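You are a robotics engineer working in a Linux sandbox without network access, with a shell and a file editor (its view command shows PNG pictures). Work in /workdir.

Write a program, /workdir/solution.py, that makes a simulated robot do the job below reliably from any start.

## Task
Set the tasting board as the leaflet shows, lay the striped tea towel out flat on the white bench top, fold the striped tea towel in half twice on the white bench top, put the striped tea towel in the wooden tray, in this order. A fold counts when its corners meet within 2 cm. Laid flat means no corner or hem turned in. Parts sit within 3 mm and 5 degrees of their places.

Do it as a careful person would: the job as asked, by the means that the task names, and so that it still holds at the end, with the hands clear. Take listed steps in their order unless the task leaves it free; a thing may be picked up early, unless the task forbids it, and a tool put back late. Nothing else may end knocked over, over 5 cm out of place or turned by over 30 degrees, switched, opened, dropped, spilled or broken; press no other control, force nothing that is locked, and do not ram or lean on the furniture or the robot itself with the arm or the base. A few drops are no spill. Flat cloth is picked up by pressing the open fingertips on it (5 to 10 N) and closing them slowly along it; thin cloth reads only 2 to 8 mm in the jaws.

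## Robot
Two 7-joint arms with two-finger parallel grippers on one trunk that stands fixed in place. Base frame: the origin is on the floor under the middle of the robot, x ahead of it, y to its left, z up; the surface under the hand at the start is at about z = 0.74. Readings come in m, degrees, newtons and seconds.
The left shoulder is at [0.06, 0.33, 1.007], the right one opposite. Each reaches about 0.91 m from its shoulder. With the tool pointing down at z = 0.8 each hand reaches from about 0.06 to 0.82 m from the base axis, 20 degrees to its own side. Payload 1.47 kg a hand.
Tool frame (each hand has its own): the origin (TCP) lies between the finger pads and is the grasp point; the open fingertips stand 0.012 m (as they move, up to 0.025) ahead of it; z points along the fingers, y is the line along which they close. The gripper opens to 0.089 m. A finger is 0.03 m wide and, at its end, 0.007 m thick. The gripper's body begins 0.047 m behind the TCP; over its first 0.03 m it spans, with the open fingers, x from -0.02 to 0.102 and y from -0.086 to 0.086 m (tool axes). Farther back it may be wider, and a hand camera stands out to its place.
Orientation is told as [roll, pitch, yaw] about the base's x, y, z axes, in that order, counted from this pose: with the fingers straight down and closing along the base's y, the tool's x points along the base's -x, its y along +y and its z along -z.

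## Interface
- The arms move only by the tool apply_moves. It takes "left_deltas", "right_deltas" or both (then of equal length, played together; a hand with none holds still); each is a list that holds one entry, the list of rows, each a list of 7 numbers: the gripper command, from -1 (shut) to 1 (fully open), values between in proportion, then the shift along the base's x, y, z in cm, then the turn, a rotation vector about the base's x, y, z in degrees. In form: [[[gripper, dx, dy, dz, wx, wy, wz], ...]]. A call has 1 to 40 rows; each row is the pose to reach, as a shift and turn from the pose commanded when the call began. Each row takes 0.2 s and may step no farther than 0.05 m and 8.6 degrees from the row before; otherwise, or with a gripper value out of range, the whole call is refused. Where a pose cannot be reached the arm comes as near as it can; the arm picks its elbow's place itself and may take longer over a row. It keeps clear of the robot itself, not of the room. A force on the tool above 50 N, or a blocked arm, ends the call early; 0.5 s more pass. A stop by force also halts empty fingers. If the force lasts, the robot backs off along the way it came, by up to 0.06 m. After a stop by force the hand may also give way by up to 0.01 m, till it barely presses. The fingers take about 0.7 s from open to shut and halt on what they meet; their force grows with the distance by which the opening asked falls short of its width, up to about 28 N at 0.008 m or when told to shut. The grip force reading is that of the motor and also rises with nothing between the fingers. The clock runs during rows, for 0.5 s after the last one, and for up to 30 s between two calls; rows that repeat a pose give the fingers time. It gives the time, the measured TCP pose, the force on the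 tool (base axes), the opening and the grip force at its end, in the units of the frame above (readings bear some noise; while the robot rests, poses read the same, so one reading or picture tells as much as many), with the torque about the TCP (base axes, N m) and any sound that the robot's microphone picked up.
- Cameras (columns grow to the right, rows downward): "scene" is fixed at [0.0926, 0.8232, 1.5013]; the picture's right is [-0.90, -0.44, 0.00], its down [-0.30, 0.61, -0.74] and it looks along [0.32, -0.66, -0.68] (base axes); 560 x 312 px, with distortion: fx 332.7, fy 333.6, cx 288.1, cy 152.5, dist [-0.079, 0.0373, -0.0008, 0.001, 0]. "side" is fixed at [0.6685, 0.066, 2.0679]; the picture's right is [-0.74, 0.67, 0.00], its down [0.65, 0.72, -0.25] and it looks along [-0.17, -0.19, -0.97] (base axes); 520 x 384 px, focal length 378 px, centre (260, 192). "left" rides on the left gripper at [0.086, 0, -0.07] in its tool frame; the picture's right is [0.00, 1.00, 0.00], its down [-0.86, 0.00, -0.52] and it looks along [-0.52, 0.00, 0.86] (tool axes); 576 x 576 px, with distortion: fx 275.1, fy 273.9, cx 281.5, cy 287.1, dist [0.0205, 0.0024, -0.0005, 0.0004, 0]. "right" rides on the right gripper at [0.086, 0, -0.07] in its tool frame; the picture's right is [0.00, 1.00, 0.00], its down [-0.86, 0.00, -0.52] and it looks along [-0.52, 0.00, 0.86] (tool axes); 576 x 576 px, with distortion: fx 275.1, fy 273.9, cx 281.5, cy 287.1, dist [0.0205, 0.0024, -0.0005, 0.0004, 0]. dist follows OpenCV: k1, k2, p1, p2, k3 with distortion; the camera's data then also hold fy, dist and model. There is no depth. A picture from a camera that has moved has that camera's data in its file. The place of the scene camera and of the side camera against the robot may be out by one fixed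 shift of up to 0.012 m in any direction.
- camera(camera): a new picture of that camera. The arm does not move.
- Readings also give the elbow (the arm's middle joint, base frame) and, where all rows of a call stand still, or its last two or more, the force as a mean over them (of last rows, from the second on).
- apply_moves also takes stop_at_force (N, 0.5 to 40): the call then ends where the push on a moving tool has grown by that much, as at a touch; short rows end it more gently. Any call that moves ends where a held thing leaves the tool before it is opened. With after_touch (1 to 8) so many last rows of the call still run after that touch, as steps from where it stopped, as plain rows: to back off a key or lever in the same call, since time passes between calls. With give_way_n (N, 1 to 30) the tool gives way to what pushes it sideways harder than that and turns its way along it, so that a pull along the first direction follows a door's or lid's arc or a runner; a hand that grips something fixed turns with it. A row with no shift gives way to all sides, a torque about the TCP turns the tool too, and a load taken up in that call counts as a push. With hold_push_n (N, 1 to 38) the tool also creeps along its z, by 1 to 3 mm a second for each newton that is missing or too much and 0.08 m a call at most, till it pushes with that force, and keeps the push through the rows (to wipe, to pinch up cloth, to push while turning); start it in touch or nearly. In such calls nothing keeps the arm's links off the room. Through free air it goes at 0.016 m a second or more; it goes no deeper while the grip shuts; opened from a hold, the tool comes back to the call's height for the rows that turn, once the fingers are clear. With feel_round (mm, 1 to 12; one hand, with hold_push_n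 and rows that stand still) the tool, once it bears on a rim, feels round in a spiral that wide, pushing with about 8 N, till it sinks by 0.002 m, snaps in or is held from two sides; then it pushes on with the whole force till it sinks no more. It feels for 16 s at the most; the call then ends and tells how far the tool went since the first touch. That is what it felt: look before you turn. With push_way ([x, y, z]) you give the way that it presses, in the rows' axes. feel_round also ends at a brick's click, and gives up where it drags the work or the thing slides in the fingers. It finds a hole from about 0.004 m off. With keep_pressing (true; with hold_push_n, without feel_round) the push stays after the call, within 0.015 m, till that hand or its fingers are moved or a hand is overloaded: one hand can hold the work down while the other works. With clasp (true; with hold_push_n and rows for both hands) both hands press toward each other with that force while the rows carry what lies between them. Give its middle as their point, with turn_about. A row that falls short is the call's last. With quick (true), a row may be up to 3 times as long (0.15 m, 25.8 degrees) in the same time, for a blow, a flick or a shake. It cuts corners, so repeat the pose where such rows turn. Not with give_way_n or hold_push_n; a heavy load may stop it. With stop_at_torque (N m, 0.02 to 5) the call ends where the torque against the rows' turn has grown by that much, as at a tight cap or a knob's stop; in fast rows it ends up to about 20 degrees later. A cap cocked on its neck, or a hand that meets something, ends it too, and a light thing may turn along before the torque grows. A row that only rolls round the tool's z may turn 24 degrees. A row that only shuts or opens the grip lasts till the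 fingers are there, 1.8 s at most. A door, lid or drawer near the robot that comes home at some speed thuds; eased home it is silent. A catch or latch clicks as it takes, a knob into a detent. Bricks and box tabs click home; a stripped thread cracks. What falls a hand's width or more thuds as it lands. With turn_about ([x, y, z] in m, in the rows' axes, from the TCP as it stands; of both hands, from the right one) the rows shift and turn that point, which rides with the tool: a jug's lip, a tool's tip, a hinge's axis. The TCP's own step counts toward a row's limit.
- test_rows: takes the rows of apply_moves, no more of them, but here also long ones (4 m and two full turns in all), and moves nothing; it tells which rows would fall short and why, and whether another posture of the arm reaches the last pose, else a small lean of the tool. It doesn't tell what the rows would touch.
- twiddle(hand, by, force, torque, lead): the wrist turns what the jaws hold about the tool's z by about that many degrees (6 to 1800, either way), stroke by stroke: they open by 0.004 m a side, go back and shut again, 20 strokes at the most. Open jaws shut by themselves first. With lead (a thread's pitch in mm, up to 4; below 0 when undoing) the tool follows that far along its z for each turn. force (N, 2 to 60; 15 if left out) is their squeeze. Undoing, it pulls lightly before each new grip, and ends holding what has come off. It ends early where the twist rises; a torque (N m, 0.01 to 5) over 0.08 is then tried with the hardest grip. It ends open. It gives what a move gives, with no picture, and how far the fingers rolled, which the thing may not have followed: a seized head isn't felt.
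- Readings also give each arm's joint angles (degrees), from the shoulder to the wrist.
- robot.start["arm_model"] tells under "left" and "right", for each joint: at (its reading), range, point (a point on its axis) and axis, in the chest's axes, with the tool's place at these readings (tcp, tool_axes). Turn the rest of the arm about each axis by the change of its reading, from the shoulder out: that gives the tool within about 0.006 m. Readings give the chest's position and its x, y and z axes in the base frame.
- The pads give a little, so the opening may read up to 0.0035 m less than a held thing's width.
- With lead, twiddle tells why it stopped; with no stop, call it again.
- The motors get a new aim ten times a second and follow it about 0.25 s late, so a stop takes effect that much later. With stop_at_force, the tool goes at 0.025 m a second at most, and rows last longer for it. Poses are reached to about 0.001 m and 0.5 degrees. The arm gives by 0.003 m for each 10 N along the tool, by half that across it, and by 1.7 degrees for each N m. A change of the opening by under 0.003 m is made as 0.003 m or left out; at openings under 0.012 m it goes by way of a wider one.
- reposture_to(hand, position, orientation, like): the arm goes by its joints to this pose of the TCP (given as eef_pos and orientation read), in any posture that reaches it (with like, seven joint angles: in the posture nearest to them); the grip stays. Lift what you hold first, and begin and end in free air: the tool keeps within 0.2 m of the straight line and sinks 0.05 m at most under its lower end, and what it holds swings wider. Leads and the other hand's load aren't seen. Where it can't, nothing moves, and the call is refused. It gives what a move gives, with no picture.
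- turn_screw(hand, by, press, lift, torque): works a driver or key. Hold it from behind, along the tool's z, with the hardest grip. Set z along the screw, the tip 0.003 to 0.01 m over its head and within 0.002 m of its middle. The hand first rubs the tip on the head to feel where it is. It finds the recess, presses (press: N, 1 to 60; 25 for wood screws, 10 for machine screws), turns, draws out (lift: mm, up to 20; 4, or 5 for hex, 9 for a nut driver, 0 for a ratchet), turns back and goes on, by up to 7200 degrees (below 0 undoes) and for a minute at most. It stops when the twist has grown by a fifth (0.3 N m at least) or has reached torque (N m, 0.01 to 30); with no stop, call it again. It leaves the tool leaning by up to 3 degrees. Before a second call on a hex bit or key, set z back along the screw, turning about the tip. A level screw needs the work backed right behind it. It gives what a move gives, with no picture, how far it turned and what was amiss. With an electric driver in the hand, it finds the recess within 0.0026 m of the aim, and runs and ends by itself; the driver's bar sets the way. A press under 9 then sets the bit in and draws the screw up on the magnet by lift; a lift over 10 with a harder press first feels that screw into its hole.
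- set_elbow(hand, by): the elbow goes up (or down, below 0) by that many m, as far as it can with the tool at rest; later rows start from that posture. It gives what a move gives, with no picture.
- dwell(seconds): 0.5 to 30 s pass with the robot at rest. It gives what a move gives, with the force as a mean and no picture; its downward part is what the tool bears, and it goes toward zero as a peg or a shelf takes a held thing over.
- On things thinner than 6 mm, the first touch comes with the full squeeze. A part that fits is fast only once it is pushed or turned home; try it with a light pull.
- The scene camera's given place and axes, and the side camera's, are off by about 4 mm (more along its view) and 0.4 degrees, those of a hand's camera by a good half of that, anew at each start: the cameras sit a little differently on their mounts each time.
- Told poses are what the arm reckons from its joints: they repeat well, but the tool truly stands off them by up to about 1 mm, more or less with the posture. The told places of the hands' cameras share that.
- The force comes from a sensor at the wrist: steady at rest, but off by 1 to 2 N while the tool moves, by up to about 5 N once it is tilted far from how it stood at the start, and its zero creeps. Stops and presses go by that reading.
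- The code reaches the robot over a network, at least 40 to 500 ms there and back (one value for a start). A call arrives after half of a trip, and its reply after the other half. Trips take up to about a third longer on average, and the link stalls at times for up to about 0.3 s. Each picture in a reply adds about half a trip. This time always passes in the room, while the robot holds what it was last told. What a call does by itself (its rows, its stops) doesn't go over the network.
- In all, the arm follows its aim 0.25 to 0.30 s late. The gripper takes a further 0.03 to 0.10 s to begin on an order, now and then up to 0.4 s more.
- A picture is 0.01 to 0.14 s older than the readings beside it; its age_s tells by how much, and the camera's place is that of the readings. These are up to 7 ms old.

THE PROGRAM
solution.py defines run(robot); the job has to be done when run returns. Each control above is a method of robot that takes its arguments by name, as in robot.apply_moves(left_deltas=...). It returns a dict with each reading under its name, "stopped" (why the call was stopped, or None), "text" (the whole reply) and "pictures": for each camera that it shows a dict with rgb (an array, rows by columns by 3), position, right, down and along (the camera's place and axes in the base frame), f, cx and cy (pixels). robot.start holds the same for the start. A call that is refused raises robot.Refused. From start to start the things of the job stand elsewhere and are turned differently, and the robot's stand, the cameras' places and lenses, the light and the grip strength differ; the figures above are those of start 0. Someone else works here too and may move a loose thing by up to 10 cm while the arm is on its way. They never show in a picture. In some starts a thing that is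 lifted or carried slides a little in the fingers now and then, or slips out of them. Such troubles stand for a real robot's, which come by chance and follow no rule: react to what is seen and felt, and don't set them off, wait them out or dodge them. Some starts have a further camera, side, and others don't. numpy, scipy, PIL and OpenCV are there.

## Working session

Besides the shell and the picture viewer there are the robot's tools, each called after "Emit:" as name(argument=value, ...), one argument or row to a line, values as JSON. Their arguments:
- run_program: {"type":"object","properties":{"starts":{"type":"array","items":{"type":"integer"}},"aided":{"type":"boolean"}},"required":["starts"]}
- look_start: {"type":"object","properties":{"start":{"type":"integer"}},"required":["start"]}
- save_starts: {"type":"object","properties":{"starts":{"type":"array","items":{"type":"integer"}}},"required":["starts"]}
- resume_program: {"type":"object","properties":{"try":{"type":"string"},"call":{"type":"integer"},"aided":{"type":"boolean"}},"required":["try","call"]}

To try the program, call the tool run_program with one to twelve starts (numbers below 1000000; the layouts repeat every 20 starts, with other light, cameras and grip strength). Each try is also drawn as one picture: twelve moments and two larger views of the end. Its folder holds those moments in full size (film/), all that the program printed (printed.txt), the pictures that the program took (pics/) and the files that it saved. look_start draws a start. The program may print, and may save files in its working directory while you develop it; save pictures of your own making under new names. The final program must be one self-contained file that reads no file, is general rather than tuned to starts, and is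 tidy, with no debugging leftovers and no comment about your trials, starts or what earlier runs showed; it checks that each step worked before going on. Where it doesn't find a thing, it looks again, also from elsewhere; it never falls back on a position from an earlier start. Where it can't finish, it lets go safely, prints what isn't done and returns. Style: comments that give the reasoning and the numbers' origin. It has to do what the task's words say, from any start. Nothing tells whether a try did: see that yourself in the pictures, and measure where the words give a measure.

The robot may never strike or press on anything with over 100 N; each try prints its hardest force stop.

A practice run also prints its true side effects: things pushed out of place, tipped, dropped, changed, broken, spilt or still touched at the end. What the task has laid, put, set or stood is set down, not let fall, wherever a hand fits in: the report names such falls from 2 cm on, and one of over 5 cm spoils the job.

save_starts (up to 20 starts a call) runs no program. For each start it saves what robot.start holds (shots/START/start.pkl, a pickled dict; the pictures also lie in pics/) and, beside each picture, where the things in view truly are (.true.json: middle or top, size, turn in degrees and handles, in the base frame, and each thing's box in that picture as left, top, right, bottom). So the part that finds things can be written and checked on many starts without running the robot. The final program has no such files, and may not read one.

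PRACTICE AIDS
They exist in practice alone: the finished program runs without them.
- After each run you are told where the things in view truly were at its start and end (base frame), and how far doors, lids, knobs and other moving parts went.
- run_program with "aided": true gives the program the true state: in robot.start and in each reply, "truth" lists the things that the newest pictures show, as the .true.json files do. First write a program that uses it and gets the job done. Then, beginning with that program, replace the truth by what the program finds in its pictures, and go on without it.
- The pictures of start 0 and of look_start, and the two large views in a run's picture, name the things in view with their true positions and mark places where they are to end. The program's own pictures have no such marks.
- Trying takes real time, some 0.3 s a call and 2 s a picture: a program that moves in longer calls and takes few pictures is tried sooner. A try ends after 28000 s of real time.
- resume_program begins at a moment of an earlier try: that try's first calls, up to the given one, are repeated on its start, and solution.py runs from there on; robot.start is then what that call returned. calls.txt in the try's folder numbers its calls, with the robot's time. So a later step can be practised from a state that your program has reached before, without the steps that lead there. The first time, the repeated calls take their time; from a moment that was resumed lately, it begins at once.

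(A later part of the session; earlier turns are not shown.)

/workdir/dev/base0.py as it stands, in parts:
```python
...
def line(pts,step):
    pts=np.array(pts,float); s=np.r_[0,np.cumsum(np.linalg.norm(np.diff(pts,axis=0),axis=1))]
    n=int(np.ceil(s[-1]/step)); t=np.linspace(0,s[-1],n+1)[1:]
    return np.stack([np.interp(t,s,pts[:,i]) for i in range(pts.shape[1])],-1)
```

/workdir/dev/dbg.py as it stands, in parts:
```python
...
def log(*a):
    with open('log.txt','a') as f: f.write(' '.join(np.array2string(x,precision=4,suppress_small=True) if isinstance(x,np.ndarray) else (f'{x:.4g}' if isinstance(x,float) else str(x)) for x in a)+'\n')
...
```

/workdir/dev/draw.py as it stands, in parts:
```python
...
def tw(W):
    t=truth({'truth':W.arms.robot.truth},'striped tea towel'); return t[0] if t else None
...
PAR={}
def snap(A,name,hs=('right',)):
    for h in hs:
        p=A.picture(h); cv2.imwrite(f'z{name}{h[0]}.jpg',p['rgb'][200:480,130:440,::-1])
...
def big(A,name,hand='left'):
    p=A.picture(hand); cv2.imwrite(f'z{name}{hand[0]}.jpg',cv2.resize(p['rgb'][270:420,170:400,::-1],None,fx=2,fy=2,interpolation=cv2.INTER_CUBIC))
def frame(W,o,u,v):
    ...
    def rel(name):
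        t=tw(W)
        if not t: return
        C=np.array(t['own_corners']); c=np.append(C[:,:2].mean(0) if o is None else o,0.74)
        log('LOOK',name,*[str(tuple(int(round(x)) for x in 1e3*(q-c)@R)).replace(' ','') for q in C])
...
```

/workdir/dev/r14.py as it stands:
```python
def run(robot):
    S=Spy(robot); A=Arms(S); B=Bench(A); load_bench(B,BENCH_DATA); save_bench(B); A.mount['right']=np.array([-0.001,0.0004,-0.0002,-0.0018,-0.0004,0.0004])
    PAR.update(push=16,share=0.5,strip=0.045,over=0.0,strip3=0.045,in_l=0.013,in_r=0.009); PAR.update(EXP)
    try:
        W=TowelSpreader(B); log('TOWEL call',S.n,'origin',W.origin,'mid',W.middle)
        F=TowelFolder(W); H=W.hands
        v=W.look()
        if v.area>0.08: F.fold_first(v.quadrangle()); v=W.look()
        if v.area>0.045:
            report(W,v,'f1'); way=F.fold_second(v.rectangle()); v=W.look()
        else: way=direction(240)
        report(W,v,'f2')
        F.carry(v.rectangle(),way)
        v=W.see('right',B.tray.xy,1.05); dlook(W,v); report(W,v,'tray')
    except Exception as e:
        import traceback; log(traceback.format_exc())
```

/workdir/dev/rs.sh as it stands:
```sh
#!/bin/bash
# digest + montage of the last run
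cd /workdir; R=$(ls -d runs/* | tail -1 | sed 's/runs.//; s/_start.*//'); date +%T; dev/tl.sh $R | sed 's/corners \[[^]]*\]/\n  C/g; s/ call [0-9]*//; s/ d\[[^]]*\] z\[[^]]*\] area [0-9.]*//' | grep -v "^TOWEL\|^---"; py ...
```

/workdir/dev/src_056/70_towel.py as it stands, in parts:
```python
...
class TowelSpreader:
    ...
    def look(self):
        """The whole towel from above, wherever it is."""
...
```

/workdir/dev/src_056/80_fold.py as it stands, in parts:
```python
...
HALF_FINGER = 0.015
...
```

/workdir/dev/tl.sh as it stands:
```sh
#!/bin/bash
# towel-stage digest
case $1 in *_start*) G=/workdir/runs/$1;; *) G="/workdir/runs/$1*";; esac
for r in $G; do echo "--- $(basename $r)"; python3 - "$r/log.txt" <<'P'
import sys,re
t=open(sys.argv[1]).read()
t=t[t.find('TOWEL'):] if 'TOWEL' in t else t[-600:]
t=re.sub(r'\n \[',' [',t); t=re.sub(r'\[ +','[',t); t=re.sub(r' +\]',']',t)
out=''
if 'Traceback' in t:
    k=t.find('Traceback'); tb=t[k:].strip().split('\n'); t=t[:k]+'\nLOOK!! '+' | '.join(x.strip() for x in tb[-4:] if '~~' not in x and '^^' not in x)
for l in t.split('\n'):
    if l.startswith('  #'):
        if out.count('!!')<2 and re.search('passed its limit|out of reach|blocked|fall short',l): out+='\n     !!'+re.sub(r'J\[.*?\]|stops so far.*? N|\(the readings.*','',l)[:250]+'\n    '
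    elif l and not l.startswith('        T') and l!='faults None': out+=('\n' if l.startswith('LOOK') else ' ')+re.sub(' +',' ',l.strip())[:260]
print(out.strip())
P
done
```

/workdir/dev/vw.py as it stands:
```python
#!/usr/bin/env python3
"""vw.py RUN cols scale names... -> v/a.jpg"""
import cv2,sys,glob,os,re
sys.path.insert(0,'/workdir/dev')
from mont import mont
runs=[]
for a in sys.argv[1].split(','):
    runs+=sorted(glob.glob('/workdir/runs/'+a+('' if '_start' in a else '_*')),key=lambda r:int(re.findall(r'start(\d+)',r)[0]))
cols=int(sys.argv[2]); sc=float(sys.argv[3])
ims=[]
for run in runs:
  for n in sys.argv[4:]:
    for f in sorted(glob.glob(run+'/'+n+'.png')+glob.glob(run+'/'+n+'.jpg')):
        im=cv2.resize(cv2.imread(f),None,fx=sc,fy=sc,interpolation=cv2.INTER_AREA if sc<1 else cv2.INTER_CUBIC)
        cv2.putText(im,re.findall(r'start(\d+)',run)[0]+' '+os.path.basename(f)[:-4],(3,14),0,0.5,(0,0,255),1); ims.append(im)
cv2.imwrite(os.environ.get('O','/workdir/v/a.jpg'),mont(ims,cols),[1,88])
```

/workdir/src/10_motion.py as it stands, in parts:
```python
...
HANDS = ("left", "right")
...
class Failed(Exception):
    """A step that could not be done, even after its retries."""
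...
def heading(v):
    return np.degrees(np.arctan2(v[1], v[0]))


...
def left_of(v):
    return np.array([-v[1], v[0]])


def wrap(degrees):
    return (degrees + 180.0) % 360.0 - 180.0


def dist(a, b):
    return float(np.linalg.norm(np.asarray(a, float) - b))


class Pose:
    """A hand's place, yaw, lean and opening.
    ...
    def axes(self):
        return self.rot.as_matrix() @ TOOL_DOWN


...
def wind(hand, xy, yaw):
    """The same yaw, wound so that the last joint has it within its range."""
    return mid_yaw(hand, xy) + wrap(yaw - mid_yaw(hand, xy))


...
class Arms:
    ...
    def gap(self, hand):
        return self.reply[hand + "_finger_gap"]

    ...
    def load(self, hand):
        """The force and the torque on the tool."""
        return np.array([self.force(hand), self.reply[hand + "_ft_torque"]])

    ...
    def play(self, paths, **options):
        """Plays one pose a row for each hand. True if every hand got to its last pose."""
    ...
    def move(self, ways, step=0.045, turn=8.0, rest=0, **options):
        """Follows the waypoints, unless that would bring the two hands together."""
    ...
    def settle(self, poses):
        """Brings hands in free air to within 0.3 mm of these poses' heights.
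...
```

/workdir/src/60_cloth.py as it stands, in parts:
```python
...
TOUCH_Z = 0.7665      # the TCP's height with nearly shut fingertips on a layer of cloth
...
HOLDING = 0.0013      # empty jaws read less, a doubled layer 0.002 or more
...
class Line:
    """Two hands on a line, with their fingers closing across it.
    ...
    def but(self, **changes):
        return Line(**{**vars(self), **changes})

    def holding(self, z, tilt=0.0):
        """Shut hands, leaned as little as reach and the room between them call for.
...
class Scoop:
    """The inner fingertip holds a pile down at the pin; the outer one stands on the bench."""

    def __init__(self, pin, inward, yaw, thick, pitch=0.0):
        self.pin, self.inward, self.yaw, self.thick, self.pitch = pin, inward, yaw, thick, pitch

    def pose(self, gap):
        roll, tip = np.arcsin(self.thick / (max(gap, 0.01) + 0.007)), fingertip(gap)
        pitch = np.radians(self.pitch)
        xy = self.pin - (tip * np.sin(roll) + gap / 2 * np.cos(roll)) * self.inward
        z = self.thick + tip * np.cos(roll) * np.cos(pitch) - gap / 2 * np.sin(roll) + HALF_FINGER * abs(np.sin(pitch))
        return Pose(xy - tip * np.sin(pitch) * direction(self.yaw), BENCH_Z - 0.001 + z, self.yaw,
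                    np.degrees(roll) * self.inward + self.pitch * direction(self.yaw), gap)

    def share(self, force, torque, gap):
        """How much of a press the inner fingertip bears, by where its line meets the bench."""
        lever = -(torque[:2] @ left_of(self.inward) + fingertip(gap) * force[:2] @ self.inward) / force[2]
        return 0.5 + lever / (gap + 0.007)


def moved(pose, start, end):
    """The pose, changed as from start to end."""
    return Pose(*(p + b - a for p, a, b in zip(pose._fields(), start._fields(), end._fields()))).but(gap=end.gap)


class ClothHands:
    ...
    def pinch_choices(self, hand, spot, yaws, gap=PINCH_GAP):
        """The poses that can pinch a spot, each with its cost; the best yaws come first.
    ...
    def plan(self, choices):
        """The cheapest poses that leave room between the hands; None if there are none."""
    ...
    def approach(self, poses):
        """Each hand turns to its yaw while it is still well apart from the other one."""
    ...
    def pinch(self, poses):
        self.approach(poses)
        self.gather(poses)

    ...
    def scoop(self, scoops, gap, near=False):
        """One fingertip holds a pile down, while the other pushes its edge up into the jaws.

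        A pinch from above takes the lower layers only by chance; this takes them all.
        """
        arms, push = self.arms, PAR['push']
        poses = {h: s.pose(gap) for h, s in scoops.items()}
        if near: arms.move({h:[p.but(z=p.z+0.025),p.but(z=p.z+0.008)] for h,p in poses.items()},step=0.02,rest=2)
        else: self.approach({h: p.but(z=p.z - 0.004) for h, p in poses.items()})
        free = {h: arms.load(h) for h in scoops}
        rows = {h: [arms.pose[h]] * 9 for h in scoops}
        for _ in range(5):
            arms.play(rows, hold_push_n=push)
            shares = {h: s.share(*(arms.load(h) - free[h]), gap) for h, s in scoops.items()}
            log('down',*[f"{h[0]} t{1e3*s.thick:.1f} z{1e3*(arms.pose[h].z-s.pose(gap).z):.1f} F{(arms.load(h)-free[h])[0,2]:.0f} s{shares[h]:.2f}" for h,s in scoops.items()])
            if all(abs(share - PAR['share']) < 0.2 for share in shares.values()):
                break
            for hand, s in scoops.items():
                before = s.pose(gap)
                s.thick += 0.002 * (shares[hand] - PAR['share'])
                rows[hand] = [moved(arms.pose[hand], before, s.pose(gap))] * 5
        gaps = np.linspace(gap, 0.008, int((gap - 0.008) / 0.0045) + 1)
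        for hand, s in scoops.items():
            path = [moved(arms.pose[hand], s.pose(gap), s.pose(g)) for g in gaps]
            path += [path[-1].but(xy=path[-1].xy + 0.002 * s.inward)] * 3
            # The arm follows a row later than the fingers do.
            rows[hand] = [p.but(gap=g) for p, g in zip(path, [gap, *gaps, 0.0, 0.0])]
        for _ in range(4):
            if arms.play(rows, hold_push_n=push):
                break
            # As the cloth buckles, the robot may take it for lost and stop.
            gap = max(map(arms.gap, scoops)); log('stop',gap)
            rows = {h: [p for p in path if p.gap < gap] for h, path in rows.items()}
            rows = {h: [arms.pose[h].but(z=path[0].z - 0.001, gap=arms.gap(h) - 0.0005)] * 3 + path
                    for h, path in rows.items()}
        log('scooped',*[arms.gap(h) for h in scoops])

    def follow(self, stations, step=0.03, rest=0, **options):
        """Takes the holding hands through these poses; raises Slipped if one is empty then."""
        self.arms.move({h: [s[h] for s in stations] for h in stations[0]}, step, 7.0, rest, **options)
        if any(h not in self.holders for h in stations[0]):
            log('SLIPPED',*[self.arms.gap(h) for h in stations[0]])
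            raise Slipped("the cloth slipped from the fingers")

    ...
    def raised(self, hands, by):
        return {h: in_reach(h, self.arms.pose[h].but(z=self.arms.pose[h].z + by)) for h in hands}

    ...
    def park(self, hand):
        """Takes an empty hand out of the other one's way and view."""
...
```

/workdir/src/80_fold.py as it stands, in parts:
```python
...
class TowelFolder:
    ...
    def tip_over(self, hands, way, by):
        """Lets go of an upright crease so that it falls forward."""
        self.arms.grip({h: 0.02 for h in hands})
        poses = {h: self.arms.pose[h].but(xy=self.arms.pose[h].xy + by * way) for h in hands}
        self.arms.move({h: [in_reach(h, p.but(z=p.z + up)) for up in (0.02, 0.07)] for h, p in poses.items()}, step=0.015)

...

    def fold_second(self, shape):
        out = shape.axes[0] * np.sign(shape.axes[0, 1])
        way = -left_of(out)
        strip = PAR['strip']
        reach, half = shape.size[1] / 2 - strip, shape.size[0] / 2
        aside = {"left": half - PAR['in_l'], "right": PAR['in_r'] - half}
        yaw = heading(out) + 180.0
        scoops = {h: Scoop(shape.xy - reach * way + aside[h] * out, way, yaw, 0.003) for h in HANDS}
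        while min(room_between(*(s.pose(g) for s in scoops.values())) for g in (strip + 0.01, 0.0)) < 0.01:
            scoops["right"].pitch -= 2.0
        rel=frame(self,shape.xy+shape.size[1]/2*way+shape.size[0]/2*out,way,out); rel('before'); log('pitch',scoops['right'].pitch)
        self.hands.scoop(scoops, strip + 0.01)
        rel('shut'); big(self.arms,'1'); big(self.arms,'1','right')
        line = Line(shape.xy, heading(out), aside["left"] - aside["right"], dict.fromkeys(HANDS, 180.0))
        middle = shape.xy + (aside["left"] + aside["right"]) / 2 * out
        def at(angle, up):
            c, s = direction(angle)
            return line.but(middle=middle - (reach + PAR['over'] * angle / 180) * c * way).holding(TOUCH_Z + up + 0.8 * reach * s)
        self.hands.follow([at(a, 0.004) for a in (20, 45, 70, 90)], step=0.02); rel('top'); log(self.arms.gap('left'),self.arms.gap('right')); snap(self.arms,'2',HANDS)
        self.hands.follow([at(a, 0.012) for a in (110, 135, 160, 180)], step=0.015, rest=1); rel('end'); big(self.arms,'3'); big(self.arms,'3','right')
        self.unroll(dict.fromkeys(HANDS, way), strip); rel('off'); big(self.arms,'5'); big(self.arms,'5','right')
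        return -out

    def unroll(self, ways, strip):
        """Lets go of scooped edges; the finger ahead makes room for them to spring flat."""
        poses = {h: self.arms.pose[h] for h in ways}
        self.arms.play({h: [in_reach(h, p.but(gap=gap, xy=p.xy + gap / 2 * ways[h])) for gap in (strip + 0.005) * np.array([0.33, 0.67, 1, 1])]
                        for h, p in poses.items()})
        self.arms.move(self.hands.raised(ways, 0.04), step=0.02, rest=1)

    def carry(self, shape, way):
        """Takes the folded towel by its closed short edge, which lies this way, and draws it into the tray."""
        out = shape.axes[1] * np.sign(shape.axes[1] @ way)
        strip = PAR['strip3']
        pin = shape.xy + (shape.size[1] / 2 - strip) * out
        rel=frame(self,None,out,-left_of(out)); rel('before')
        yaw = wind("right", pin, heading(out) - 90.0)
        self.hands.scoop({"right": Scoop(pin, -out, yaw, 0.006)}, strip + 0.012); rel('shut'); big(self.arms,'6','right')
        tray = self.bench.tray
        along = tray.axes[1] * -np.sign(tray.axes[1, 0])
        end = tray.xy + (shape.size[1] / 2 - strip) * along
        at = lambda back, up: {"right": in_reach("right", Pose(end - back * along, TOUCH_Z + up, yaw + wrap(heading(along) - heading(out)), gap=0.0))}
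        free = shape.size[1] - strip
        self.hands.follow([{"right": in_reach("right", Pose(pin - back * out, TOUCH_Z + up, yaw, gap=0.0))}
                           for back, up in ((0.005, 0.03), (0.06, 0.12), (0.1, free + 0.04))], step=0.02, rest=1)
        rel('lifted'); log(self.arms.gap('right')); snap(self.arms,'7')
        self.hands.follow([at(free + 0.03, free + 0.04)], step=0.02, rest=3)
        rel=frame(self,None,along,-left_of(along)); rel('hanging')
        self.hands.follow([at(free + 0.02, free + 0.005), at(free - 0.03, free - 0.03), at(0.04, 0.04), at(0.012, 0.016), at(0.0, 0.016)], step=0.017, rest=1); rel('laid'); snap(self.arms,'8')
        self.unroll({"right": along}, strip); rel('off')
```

```bash
cd /workdir && dev/rs.sh 6 0.5 'z?l' 'z?r' 'o0?'
```

```text
16:14:30
LOOK 1 open 1.0 top 0.747 pinched 0.0032 0.0029 
  C (-96,82,12) (123,-60,-3) (115,-78,-4) (-144,57,-3) 
  C (-127,76,2) (129,-72,4) (127,-76,-1) (-128,73,-3)
LOOK 2 open 0.51 top 0.754 RES f1 pairs 6 7 all 296 fit [196. 291.] box [201. 296.] 
  C (-127,76,2) (129,-72,4) (127,-76,-1) (-128,73,-3)
LOOK before (-296,0,8) (0,1,10) (0,-5,5) (-295,-3,3) pitch -10 down l t3.0 z-1.1 F13 s0.09 r t3.0 z-1.9 F13 s-0.10 down l t2.2 z-1.1 F17 s0.32 r t1.8 z-1.2 F15 s0.07 down l t1.8 z-1.1 F17 s0.34 r t0.9 z-0.9 F16 s0.22 down l t1.5 z-1.0 F16 s0.35 r t0.4 z-0.6 F15 s0.21 down l t1.2 z-1.1 F17 s0.44 r t-0.2 z-0.2 F15 s0.45 scooped 0.0081 0.0043
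LOOK shut (-247,-6,13) (-3,0,10) (-2,-5,5) (-245,-11,1)
LOOK top (-151,-2,86) (-4,1,10) (-3,-5,5) (-150,-10,75) 0.0081 0.0043
LOOK end (-45,-2,24) (-4,1,9) (-2,-5,5) (-41,-10,13)
LOOK off (27,-4,5) (-3,1,6) (-2,-5,3) (5,-10,24)
LOOK 3 open 0.29 top 0.764 RES f2 pairs 30 7 all 30 fit [150. 195.] box [156. 199.] 
  C (17,-10,-5) (-5,10,-4) (-7,4,-7) (-4,-4,14)
LOOK before (0,-20,5) (-6,10,6) (0,8,3) (6,2,24) down r t6.0 z-2.1 F13 s-0.00 down r t5.0 z-1.6 F16 s0.21 down r t4.4 z-1.0 F16 s0.25 down r t3.9 z-0.8 F16 s0.27 down r t3.5 z-0.5 F16 s0.27 scooped 0.0072
LOOK shut (-1,-21,5) (-4,10,5) (1,9,3) (4,3,24)
LOOK lifted (-7,-20,33) (11,0,32) (21,6,31) (-25,14,39) 0.0067
LOOK hanging (-5,-21,42) (10,-1,40) (19,8,39) (-26,15,49)
LOOK laid (1,-22,6) (-3,7,9) (5,13,6) (-2,3,32)
LOOK off (0,-22,6) (-4,7,9) (5,13,6) (-2,3,32)
LOOK 4 open 0.27 top 0.772 RES tray pairs 36 11 all 36 fit [154. 187.] box [162. 199.] 
  C (0,-22,-7) (4,7,-4) (-5,13,-7) (2,3,19)
```

View /workdir/v/a.jpg

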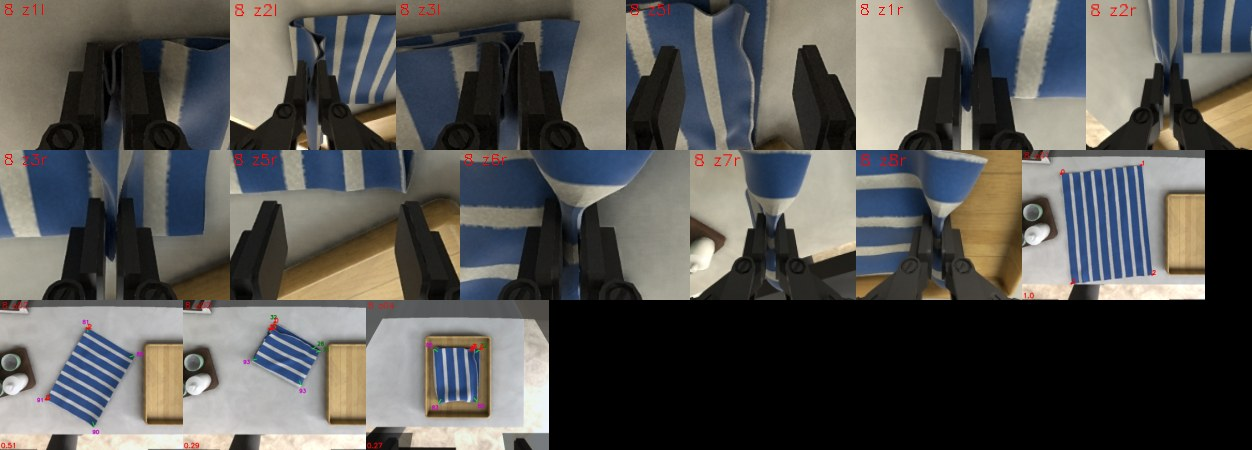

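```bash
cd /workdir && cut -c1-330 runs/057_start8/log.txt | sed -n '26,48p'
```

```text
RES f1 pairs 6 7 all 296 fit [196. 291.] box [201. 296.]
   corners [ 0.552 -0.084  0.746] (-127,76,2) (129,-72,4) (127,-76,-1) (-128,73,-3)
LOOK before (-296,0,8) (0,1,10) (0,-5,5) (-295,-3,3)
pitch -10
  #20 511.2s/118 apply  r n10 [0.3164, -0.237, 0.8997] [3.2, 10.2, -119.5] F[-0.1, -0.1, -0.3] g0.0548/0.0 J[25, -46, -10, 168, -3, 47, -39] 
  #21 515.7s/120 apply  l n14 [0.4673, 0.0208, 0.8996] [2.7, 0.1, -119.9] F[-0.9, 0.2, -1.1] g0.0548/0.2 J[23, 10, 14, 116, -4, 50, 100] 
  #22 519.1s/123 apply  l n9 [0.4374, -0.0316, 0.7714] [2.7, 0.2, -119.9] F[-0.9, 0.4, -1.1] g0.0548/0.0 J[30, 26, 13, 118, -12, 33, 112] r n9 [0.3465, -0.1853, 0.774] [3.0, 9.9, -119.7] F[-0.6, -0.3, 0.0] g0.0548/0.0 J[39, -6, -12, 167, 10, 8, -43] 
  #23 521.8s/129 apply {'hold_push_n': 16} l n9 [0.4387, -0.0326, 0.7625] [2.4, 0.0, -120.1] F[-4.0, 4.34, 12.05] g0.0571/5.4 J[30, 28, 13, 117, -12, 33, 112] r n9 [0.3466, -0.183, 0.764] [2.1, 9.5, -119.6] F[-6.01, -1.75, 12.73] g0.0577/5.4 J[43, -2, -14, 166, 18, 8, -49] 
down l t3.0 z-1.1 F13 s0.09 r t3.0 z-1.9 F13 s-0.10
  #24 523.7s/133 apply {'hold_push_n': 16} l n5 [0.4394, -0.0328, 0.7621] [1.9, -0.2, -120.1] F[-5.14, 5.07, 15.8] g0.058/6.5 J[30, 28, 13, 117, -11, 33, 112] r n5 [0.3479, -0.1837, 0.764] [1.4, 9.5, -119.4] F[-6.73, -1.9, 15.32] g0.0571/5.3 J[43, -2, -15, 165, 20, 9, -52] 
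down l t2.2 z-1.1 F17 s0.32 r t1.8 z-1.2 F15 s0.07
  #25 525.6s/138 apply {'hold_push_n': 16} l n5 [0.4402, -0.0334, 0.7619] [1.6, 0.0, -120.1] F[-4.89, 5.27, 16.28] g0.0583/7.1 J[30, 28, 13, 116, -11, 34, 112] r n5 [0.349, -0.1841, 0.7639] [0.6, 9.7, -119.8] F[-5.7, -2.51, 15.71] g0.0577/5.1 J[44, -2, -15, 164, 23, 9, -54] 
down l t1.8 z-1.1 F17 s0.34 r t0.9 z-0.9 F16 s0.22
  #26 527.5s/143 apply {'hold_push_n': 16} l n5 [0.4407, -0.0336, 0.7618] [1.5, -0.2, -120.0] F[-3.44, 3.79, 15.33] g0.058/6.0 J[30, 28, 13, 116, -11, 34, 111] r n5 [0.3497, -0.1843, 0.7639] [0.2, 9.4, -119.8] F[-5.67, -2.66, 15.24] g0.0577/5.3 J[44, -2, -15, 164, 23, 10, -54] 
down l t1.5 z-1.0 F16 s0.35 r t0.4 z-0.6 F15 s0.21
  #27 529.4s/148 apply {'hold_push_n': 16} l n5 [0.4411, -0.0339, 0.7616] [1.2, -0.2, -119.9] F[-3.18, 3.62, 15.8] g0.0583/7.0 J[30, 28, 13, 116, -11, 34, 111] r n5 [0.3497, -0.1843, 0.7639] [0.0, 9.7, -119.8] F[-4.95, -2.1, 14.94] g0.0577/5.1 J[44, -2, -15, 164, 25, 10, -56] 
down l t1.2 z-1.1 F17 s0.44 r t-0.2 z-0.2 F15 s0.45
  #28 533.1s/160 apply {'hold_push_n': 16} l n14 [0.4611, -0.0486, 0.7661] [4.8, -0.3, -120.1] F[-4.61, 2.26, 15.66] g0.0081/18.8 J[31, 30, 12, 113, -12, 32, 112] r n14 [0.3732, -0.1957, 0.7678] [0.0, 10.3, -119.8] F[-3.99, 1.11, 15.1] g0.0043/12.6 J[42, 0, -18, 160, 27, 12, -62] 
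scooped 0.0081 0.0043
LOOK shut (-247,-6,13) (-3,0,10) (-2,-5,5) (-245,-11,1)
  #29 camera left
  #30 camera right
  #31 536.9s/177 apply  l n9 [0.5459, -0.0918, 0.8403] [4.1, -8.3, -120.5] F[-2.3, -1.7, -1.2] g0.0081/18.6 J[25, 38, 17, 87, -4, 50, 100] r n9 [0.4598, -0.248, 0.8456] [2.8, 9.2, -119.8] F[0.6, 2.4, 0.0] g0.0043/13.3 J[32, -5, -22, 147, 6, 29, -55] 
```

```bash
cd /workdir && ls runs/057_start8/pics | tail -12; python3 - <<'P'
import cv2,numpy as np,glob
R='runs/057_start8/'
a=cv2.imread(R+'o03.jpg'); b=cv2.imread(R+'o04.jpg'); print(a.shape)
def crop(im):
    m=(im[...,0].astype(int)>1.6*im[...,2])&(im[...,0]>50); ys,xs=np.nonzero(m); cy,cx=int(np.median(ys)),int(np.median(xs))
    im=cv2.copyMakeBorder(im,150,150,150,150,0); return cv2.resize(im[cy:cy+300,cx:cx+300],None,fx=1.5,fy=1.5,interpolation=cv2.INTER_CUBIC)
L=sorted(glob.glob(R+'pics/*left*.png')); print(L)
c=cv2.resize(cv2.imread(L[-1])[150:480,100:430],(450,450),interpolation=cv2.INTER_CUBIC)
cv2.imwrite('v/a.jpg',np.hstack([crop(a),crop(b),c]))
P
```

```text
259_right.json
259_right.png
264_right.json
264_right.png
274_right.json
274_right.png
276_right.json
276_right.png
280_right.json
280_right.png
288_right.json
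288_right.png
(540, 660, 3)
['runs/057_start8/pics/248_left.png', 'runs/057_start8/pics/251_left.png', 'runs/057_start8/pics/254_left.png', 'runs/057_start8/pics/258_left.png']
```

View /workdir/v/a.jpg

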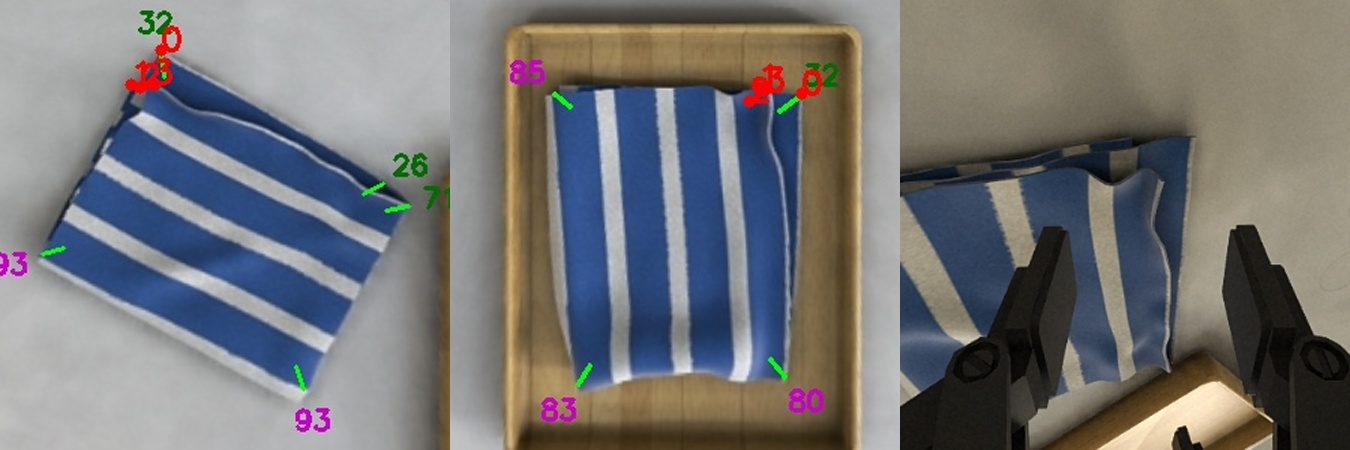

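```bash
cd /workdir && python3 - <<'P'
s=open('src/60_cloth.py').read()
a=s.index('        rows = {h: [arms.pose[h]] * 9 for h in scoops}'); b=s.index('        for _ in range(4):\n            if arms.play(rows')
s=s[:a]+'''        arms.play({h: [arms.pose[h]] * 10 for h in scoops}, hold_push_n=push)
        log('down',*[f"{h[0]} t{1e3*s.thick:.1f} z{1e3*(arms.pose[h].z-s.pose(gap).z):.1f} F{(arms.load(h)-free[h])[0,2]:.0f} s{s.share(*(arms.load(h) - free[h]), gap):.2f}" for h,s in scoops.items()])
        rows = {}
        for hand, s in scoops.items():
            gaps = np.linspace(gap, max(s.hold, 0.008), int((gap - 0.008) / 0.0045) + 1)
            path = [moved(arms.pose[hand], s.pose(gap), s.pose(g)) for g in gaps]
            path += [path[-1].but(xy=path[-1].xy + 0.002 * (s.hold == 0) * s.inward)] * 3
            # The arm follows a row later than the fingers do.
            rows[hand] = [p.but(gap=g) for p, g in zip(path, [gap, *gaps, s.hold, s.hold])]
'''+s[b:]
s=s.replace('''            rows = {h: [p for p in path if p.gap < gap] for h, path in rows.items()}
''','''            left = max(2, *(sum(p.gap < arms.gap(h) for p in path) for h, path in rows.items()))
            rows = {h: path[-left:] for h, path in rows.items()}
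''').replace("gap=arms.gap(h) - 0.0005)] * 3","gap=max(arms.gap(h) - 0.0005, path[-1].gap))] * 3")
s=s.replace('''thick, pitch=0.0):
        self.pin, self.inward, self.yaw, self.thick, self.pitch = pin, inward, yaw, thick, pitch''','''thick, hold=0.0, pitch=0.0):
        self.pin, self.inward, self.yaw = pin, inward, yaw
        self.thick, self.hold, self.pitch = thick, hold, pitch''')
open('src/60_cloth.py','w').write(s)
s=open('src/80_fold.py').read()
s=s.replace('''way, yaw, 0.003) for h in HANDS}''','''way, yaw, *how)
                  for h, how in (("left", (0.002, PAR['hold'])), ("right", (0.0008, 0.0)))}''').replace("Scoop(pin, -out, yaw, 0.006)","Scoop(pin, -out, yaw, 0.0045)")
s=s.replace('''            return line.but(middle=middle - (reach + PAR['over'] * angle / 180) * c * way).holding(TOUCH_Z + up + 0.8 * reach * s)
        self.hands.follow([at(a, 0.004) for a in (20, 45, 70, 90)], step=0.02);''','''            poses = line.but(middle=middle - (reach + PAR['over'] * angle / 180) * c * way).holding(TOUCH_Z + up + 0.8 * reach * s)
            return {h: p.but(gap=scoops[h].hold) for h, p in poses.items()}
        self.hands.follow([at(a, 0.004) for a in (20, 45, 70, 90)], step=0.02);''')
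open('src/80_fold.py','w').write(s)
s=open('src/60_cloth.py').read()
s=s.replace("if any(h not in self.holders for h in stations[0]):","if any(self.arms.gap(h) < HOLDING for h in stations[0]):")
open('src/60_cloth.py','w').write(s)
s=open('dev/r14.py').read()
s=s.replace("over=0.0,","over=-0.013,hold=0.013,").replace("""        F.carry(""","""        if PAR.get('iron'):
            C=np.array(tw(W)['own_corners']); top=C[np.argmax(C[:,2])]; u=left_of(way); rel=frame(W,C[np.argmin(C[:,2]),:2],u,-way); H.park('right')
            for name,back,push in (('tip',0.006,5),('crease',0.022,15)):
                xy=top[:2]-back*u+0.012*way
                H.approach({'right':Pose(xy,0.78,wind('right',xy,heading(way)),gap=0.0)}); A.play({'right':[A.pose['right']]*20},hold_push_n=push); rel(name+' pressed')
                A.move(H.raised(['right'],0.05),rest=3); rel('free')
            v=W.look()
        F.carry(""")
open('dev/r14.py','w').write(s)
P
echo "EXP=dict(iron=1)" > dev/_p.py; ./mk.sh dev/draw.py dev/_bench.py dev/_p.py dev/r14.py
```

```text
(no output)
```

Emit:
resume_program(
  try="032_start8",
  call=175,
  aided=true,
)

```text
start 8: the program ran to its end; ended at 625 s after 71 calls; force stops 0; side effects: none; picture: runs/058_start8/film.png
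truly, at the start (base frame, m): tasting board middle [0.524, 0.118, 0.749], turned 106.0 degrees; brewing cup middle [0.497, 0.322, 0.768], turned -82.0 degrees; china lid middle [0.433, 0.419, 0.754], turned 178.0 degrees; tasting bowl middle [0.361, 0.05, 0.759], turned -70.0 degrees; tasting bowl middle [0.383, 0.283, 0.759], turned 55.0 degrees; tasting bowl middle [0.608, 0.324, 0.759], turned -44.0 degrees; striped tea towel middle [0.513, -0.127, 0.759], its own corners [[0.415, -0.148, 0.741], [0.499, -0.173, 0.741], [0.575, -0.02, 0.742], [0.468, -0.05, 0.741]], 21% lying open; white bench top top [0.646, -0.11, 0.74], turned -90.0 degrees; towel tray top [0.486, -0.47, 0.745], turned -90.0 degrees; leaflet middle [0.84, 0.258, 0.873], turned -93.0 degrees
truly, at the end (base frame, m): tasting board middle [0.523, 0.118, 0.749], turned 106.0 degrees; brewing cup middle [0.499, 0.073, 0.779], turned -79.0 degrees; china lid middle [0.499, 0.073, 0.814], turned -180.0 degrees; tasting bowl middle [0.546, 0.162, 0.771], turned -46.0 degrees; tasting bowl middle [0.567, 0.093, 0.771], turned -178.0 degrees; tasting bowl middle [0.479, 0.142, 0.771], turned 45.0 degrees; striped tea towel middle [0.494, -0.463, 0.75], its own corners [[0.58, -0.553, 0.75], [0.597, -0.518, 0.752], [0.582, -0.517, 0.746], [0.587, -0.532, 0.762]], 28% lying open; white bench top top [0.646, -0.11, 0.74], turned -90.0 degrees; towel tray top [0.486, -0.47, 0.745], turned -90.0 degrees; wooden tray middle [0.486, -0.47, 0.752], turned -90.0 degrees
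```

```bash
cd /workdir && dev/rs.sh 4 0.7 'z[135]l' 'o0[2-6]'
```

```text
16:26:33
LOOK 1 open 1.0 top 0.747 pinched 0.0029 0.0029 
  C (-113,93,2) (128,-67,0) (117,-89,-1) (-133,62,-2) 
  C (-126,76,1) (129,-73,4) (127,-77,-1) (-128,73,-4)
LOOK 2 open 0.51 top 0.755 RES f1 pairs 6 7 all 296 fit [196. 291.] box [201. 295.] 
  C (-126,76,1) (129,-72,4) (127,-77,-1) (-128,73,-4)
LOOK before (-295,0,7) (-1,0,10) (0,-5,5) (-296,-4,2) pitch -10 down l t2.0 z-1.1 F13 s0.14 r t0.8 z-0.8 F14 s0.27 scooped 0.0125 0.0049
LOOK shut (-255,-2,11) (-2,1,10) (-1,-5,5) (-253,-8,5)
LOOK top (-152,-4,84) (-3,1,10) (-2,-4,5) (-151,-12,78) 0.0113 0.0049
LOOK end (-60,-11,25) (-3,1,10) (-2,-4,5) (-58,-20,15)
LOOK off (27,-15,5) (-3,1,9) (-2,-4,4) (1,-23,21)
LOOK 3 open 0.27 top 0.773 RES f2 pairs 32 7 all 34 fit [153. 198.] box [158. 209.] 
  C (16,-15,-5) (-2,14,-1) (-3,9,-6) (-11,-9,11)
LOOK tip pressed (28,-11,8) (0,7,2) (0,0,1) (11,-18,4)
LOOK free (28,-11,5) (-1,5,8) (0,0,4) (7,-19,16)
LOOK crease pressed (30,-9,13) (2,9,3) (2,2,1) (10,-16,12)
LOOK free (29,-11,3) (-1,6,8) (1,1,4) (9,-18,16)
LOOK 4 open 0.27 top 0.77
LOOK before (6,-20,3) (-12,10,8) (-6,8,4) (12,1,16) down r t4.5 z-1.0 F13 s0.09 scooped 0.0075
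LOOK shut (5,-20,3) (-12,11,8) (-5,10,4) (12,-1,16)
LOOK lifted (-18,-16,38) (15,-1,18) (27,2,15) (-23,15,38) 0.0072
LOOK hanging (-2,-23,44) (9,4,27) (14,7,27) (-22,13,47)
LOOK laid (7,-23,10) (-10,12,12) (5,13,6) (0,-2,22)
LOOK off (7,-23,10) (-10,12,12) (5,13,6) (0,-2,22)
LOOK 5 open 0.28 top 0.767 RES tray pairs 25 16 all 39 fit [155. 196.] box [162. 210.] 
  C (-7,-23,-3) (10,12,-1) (-5,13,-7) (0,-2,9)
```

View /workdir/v/a.jpg

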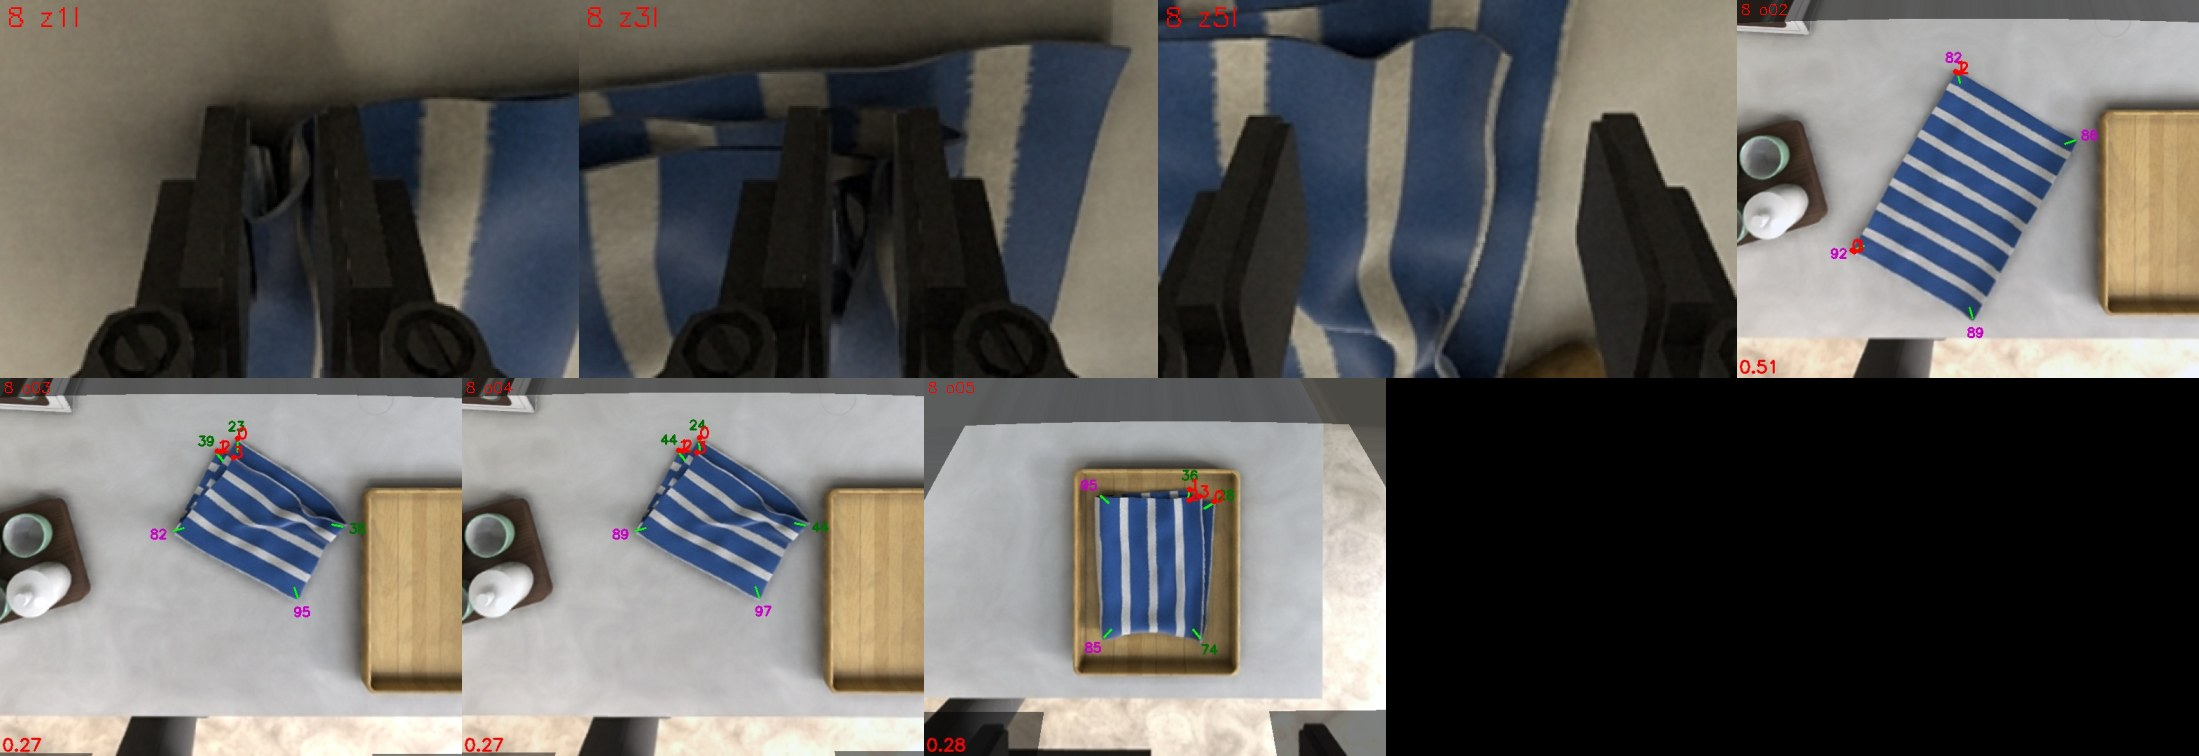

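```bash
cd /workdir && mkdir -p dev/src_058 && cp src/*.py dev/src_058/ && python3 - <<'P'
s=open('src/80_fold.py').read()
a=s.index('    def fold_second('); b=s.index('    def unroll(')
s=s[:a]+'''    def fold_second(self, shape):
        out = shape.axes[0] * np.sign(shape.axes[0, 1])
        way, half, strip = -left_of(out), shape.size[0] / 2, PAR['strip']
        pin = shape.xy + (half - strip) * out - PAR['off'] * way
        spine = shape.xy - (half + HALF_FINGER - PAR['lap']) * out - PAR['off_r'] * way
        rel=frame(self,shape.xy+half*out,way,out); rel('before')
        self.hands.park("right")
        self.hands.scoop({"left": Scoop(pin, -out, wind("left", pin, heading(way) + 180.0), 0.002, PAR['hold'])}, strip + 0.01)
        poses = self.hands.plan({"right": self.hands.pinch_choices("right", spine, [heading(out)], 0.05)})
        if not poses:
            raise Failed("the towel's middle is out of reach")
        self.hands.pinch(poses)
        rel('shut'); big(self.arms,'1'); big(self.arms,'1','right')
        skew = wrap(heading(pin - spine) - heading(out))
        line = Line((pin + spine) / 2, heading(pin - spine), dist(pin, spine) + PAR['slack'], {"left": 90.0 - skew, "right": -skew})
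        def at(middle, up, tilt=0.0):
            poses = line.but(middle=middle).holding(TOUCH_Z + up, tilt)
            return {**poses, "left": poses["left"].but(gap=PAR['hold'])}
        self.hands.follow([at(line.middle, 0.05), at(line.middle, 0.175)], step=0.02, rest=1); rel('top'); log(self.arms.gap('left'),self.arms.gap('right')); snap(self.arms,'2',HANDS)
        end = line.middle + 0.075 * way
        stations = [at(end - back * way, up, tilt) for back, up, tilt in PAR['track']]
        self.hands.follow(stations[:1], step=0.025)
        self.arms.settle(stations[0])
        self.hands.follow(stations[1:], step=0.017, rest=1); rel=frame(self,shape.xy+half*out-0.072*way,way,out); rel('end'); big(self.arms,'3'); big(self.arms,'3','right')
        self.unroll({"left": out}, strip)
        self.tip_over(["right"], way, 0.025); rel('off'); big(self.arms,'5'); big(self.arms,'5','right')
        return -out

'''+s[b:]
open('src/80_fold.py','w').write(s)
s=open('dev/r14.py').read()
s=s.replace("over=-0.013,hold=0.013,","hold=0.0,off=0.022,off_r=0.0,lap=0.015,slack=0.0,track=((0.24,0.17,0),(0.16,0.125,0),(0.05,0.03,0),(0.025,0.008,0),(0.0,0.008,0)),")
open('dev/r14.py','w').write(s)
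P
echo "EXP={}" > dev/_p.py; ./mk.sh dev/draw.py dev/_bench.py dev/_p.py dev/r14.py
```

```text
(no output)
```

Emit:
resume_program(
  try="032_start8",
  call=175,
  aided=true,
)

```text
start 8: the program ran to its end; ended at 623 s after 67 calls; force stops 0; side effects: none; picture: runs/059_start8/film.png
truly, at the start (base frame, m): tasting board middle [0.524, 0.118, 0.749], turned 106.0 degrees; brewing cup middle [0.497, 0.322, 0.768], turned -82.0 degrees; china lid middle [0.433, 0.419, 0.754], turned 178.0 degrees; tasting bowl middle [0.361, 0.05, 0.759], turned -70.0 degrees; tasting bowl middle [0.383, 0.283, 0.759], turned 55.0 degrees; tasting bowl middle [0.608, 0.324, 0.759], turned -44.0 degrees; striped tea towel middle [0.513, -0.127, 0.759], its own corners [[0.415, -0.148, 0.741], [0.499, -0.173, 0.741], [0.575, -0.02, 0.742], [0.468, -0.05, 0.741]], 21% lying open; white bench top top [0.646, -0.11, 0.74], turned -90.0 degrees; towel tray top [0.486, -0.47, 0.745], turned -90.0 degrees; leaflet middle [0.84, 0.258, 0.873], turned -93.0 degrees
truly, at the end (base frame, m): tasting board middle [0.523, 0.118, 0.749], turned 106.0 degrees; brewing cup middle [0.499, 0.073, 0.779], turned -79.0 degrees; china lid middle [0.499, 0.073, 0.814], turned -180.0 degrees; tasting bowl middle [0.546, 0.162, 0.771], turned -46.0 degrees; tasting bowl middle [0.567, 0.093, 0.771], turned -178.0 degrees; tasting bowl middle [0.479, 0.142, 0.771], turned 45.0 degrees; striped tea towel middle [0.498, -0.47, 0.757], its own corners [[0.586, -0.387, 0.758], [0.566, -0.427, 0.746], [0.588, -0.424, 0.746], [0.584, -0.379, 0.747]], 25% lying open; white bench top top [0.646, -0.11, 0.74], turned -90.0 degrees; towel tray top [0.486, -0.47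, 0.745], turned -90.0 degrees; wooden tray middle [0.486, -0.47, 0.752], turned -90.0 degrees
```

```bash
cd /workdir && dev/rs.sh 5 0.6 'z[1235]l' 'z[235]r' 'o0[3-6]'
```

```text
16:37:29
LOOK 1 open 1.0 top 0.747 pinched 0.0029 0.0029 
  C (-96,83,12) (123,-59,-4) (115,-78,-5) (-144,55,-4) 
  C (-126,76,2) (129,-73,3) (127,-76,-2) (-128,73,-5)
LOOK 2 open 0.51 top 0.753 RES f1 pairs 8 6 all 296 fit [196. 292.] box [201. 296.] 
  C (-126,76,2) (128,-73,3) (126,-76,-2) (-129,73,-5)
LOOK before (-149,0,9) (146,0,10) (145,-4,5) (-150,-4,2) down l t2.0 z-0.9 F13 s0.33 stop 0.0093 scooped 0.0093 pinched 0.0041
LOOK shut (-136,-14,20) (142,-12,8) (142,-15,4) (-137,-12,2)
LOOK top (-120,-30,115) (31,-13,56) (2,-15,52) (-71,-18,89) 0.0049 0.0041
LOOK end (16,-12,16) (88,-7,1) (73,-8,1) (9,-12,3)
LOOK off (12,-10,13) (90,-4,1) (74,-5,1) (5,-12,3)
LOOK 3 open 0.27 top 0.769 RES f2 pairs 12 16 all 85 fit [140. 191.] box [175. 198.] 
  C (-30,15,9) (40,-19,-3) (26,-12,-3) (-37,17,-1)
LOOK before (1,33,13) (-2,-45,1) (-2,-29,1) (2,40,3) down r t4.5 z-1.0 F13 s0.08 scooped 0.0093
LOOK shut (3,35,12) (-4,-46,1) (-4,-31,1) (5,41,4)
LOOK lifted (-26,24,40) (13,-28,11) (6,-21,18) (7,24,32) 0.0072
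LOOK hanging (-29,21,49) (13,-25,17) (6,-18,26) (11,20,38)
LOOK laid (-4,18,19) (14,-23,6) (-7,-19,6) (-2,25,8)
LOOK off (-5,17,18) (15,-23,6) (-7,-20,6) (-3,25,7)
LOOK 4 open 0.25 top 0.79 RES tray pairs 14 22 all 51 fit [145. 186.] box [155. 194.] 
  C (5,17,9) (-15,-23,-3) (7,-20,-3) (3,25,-2)
```

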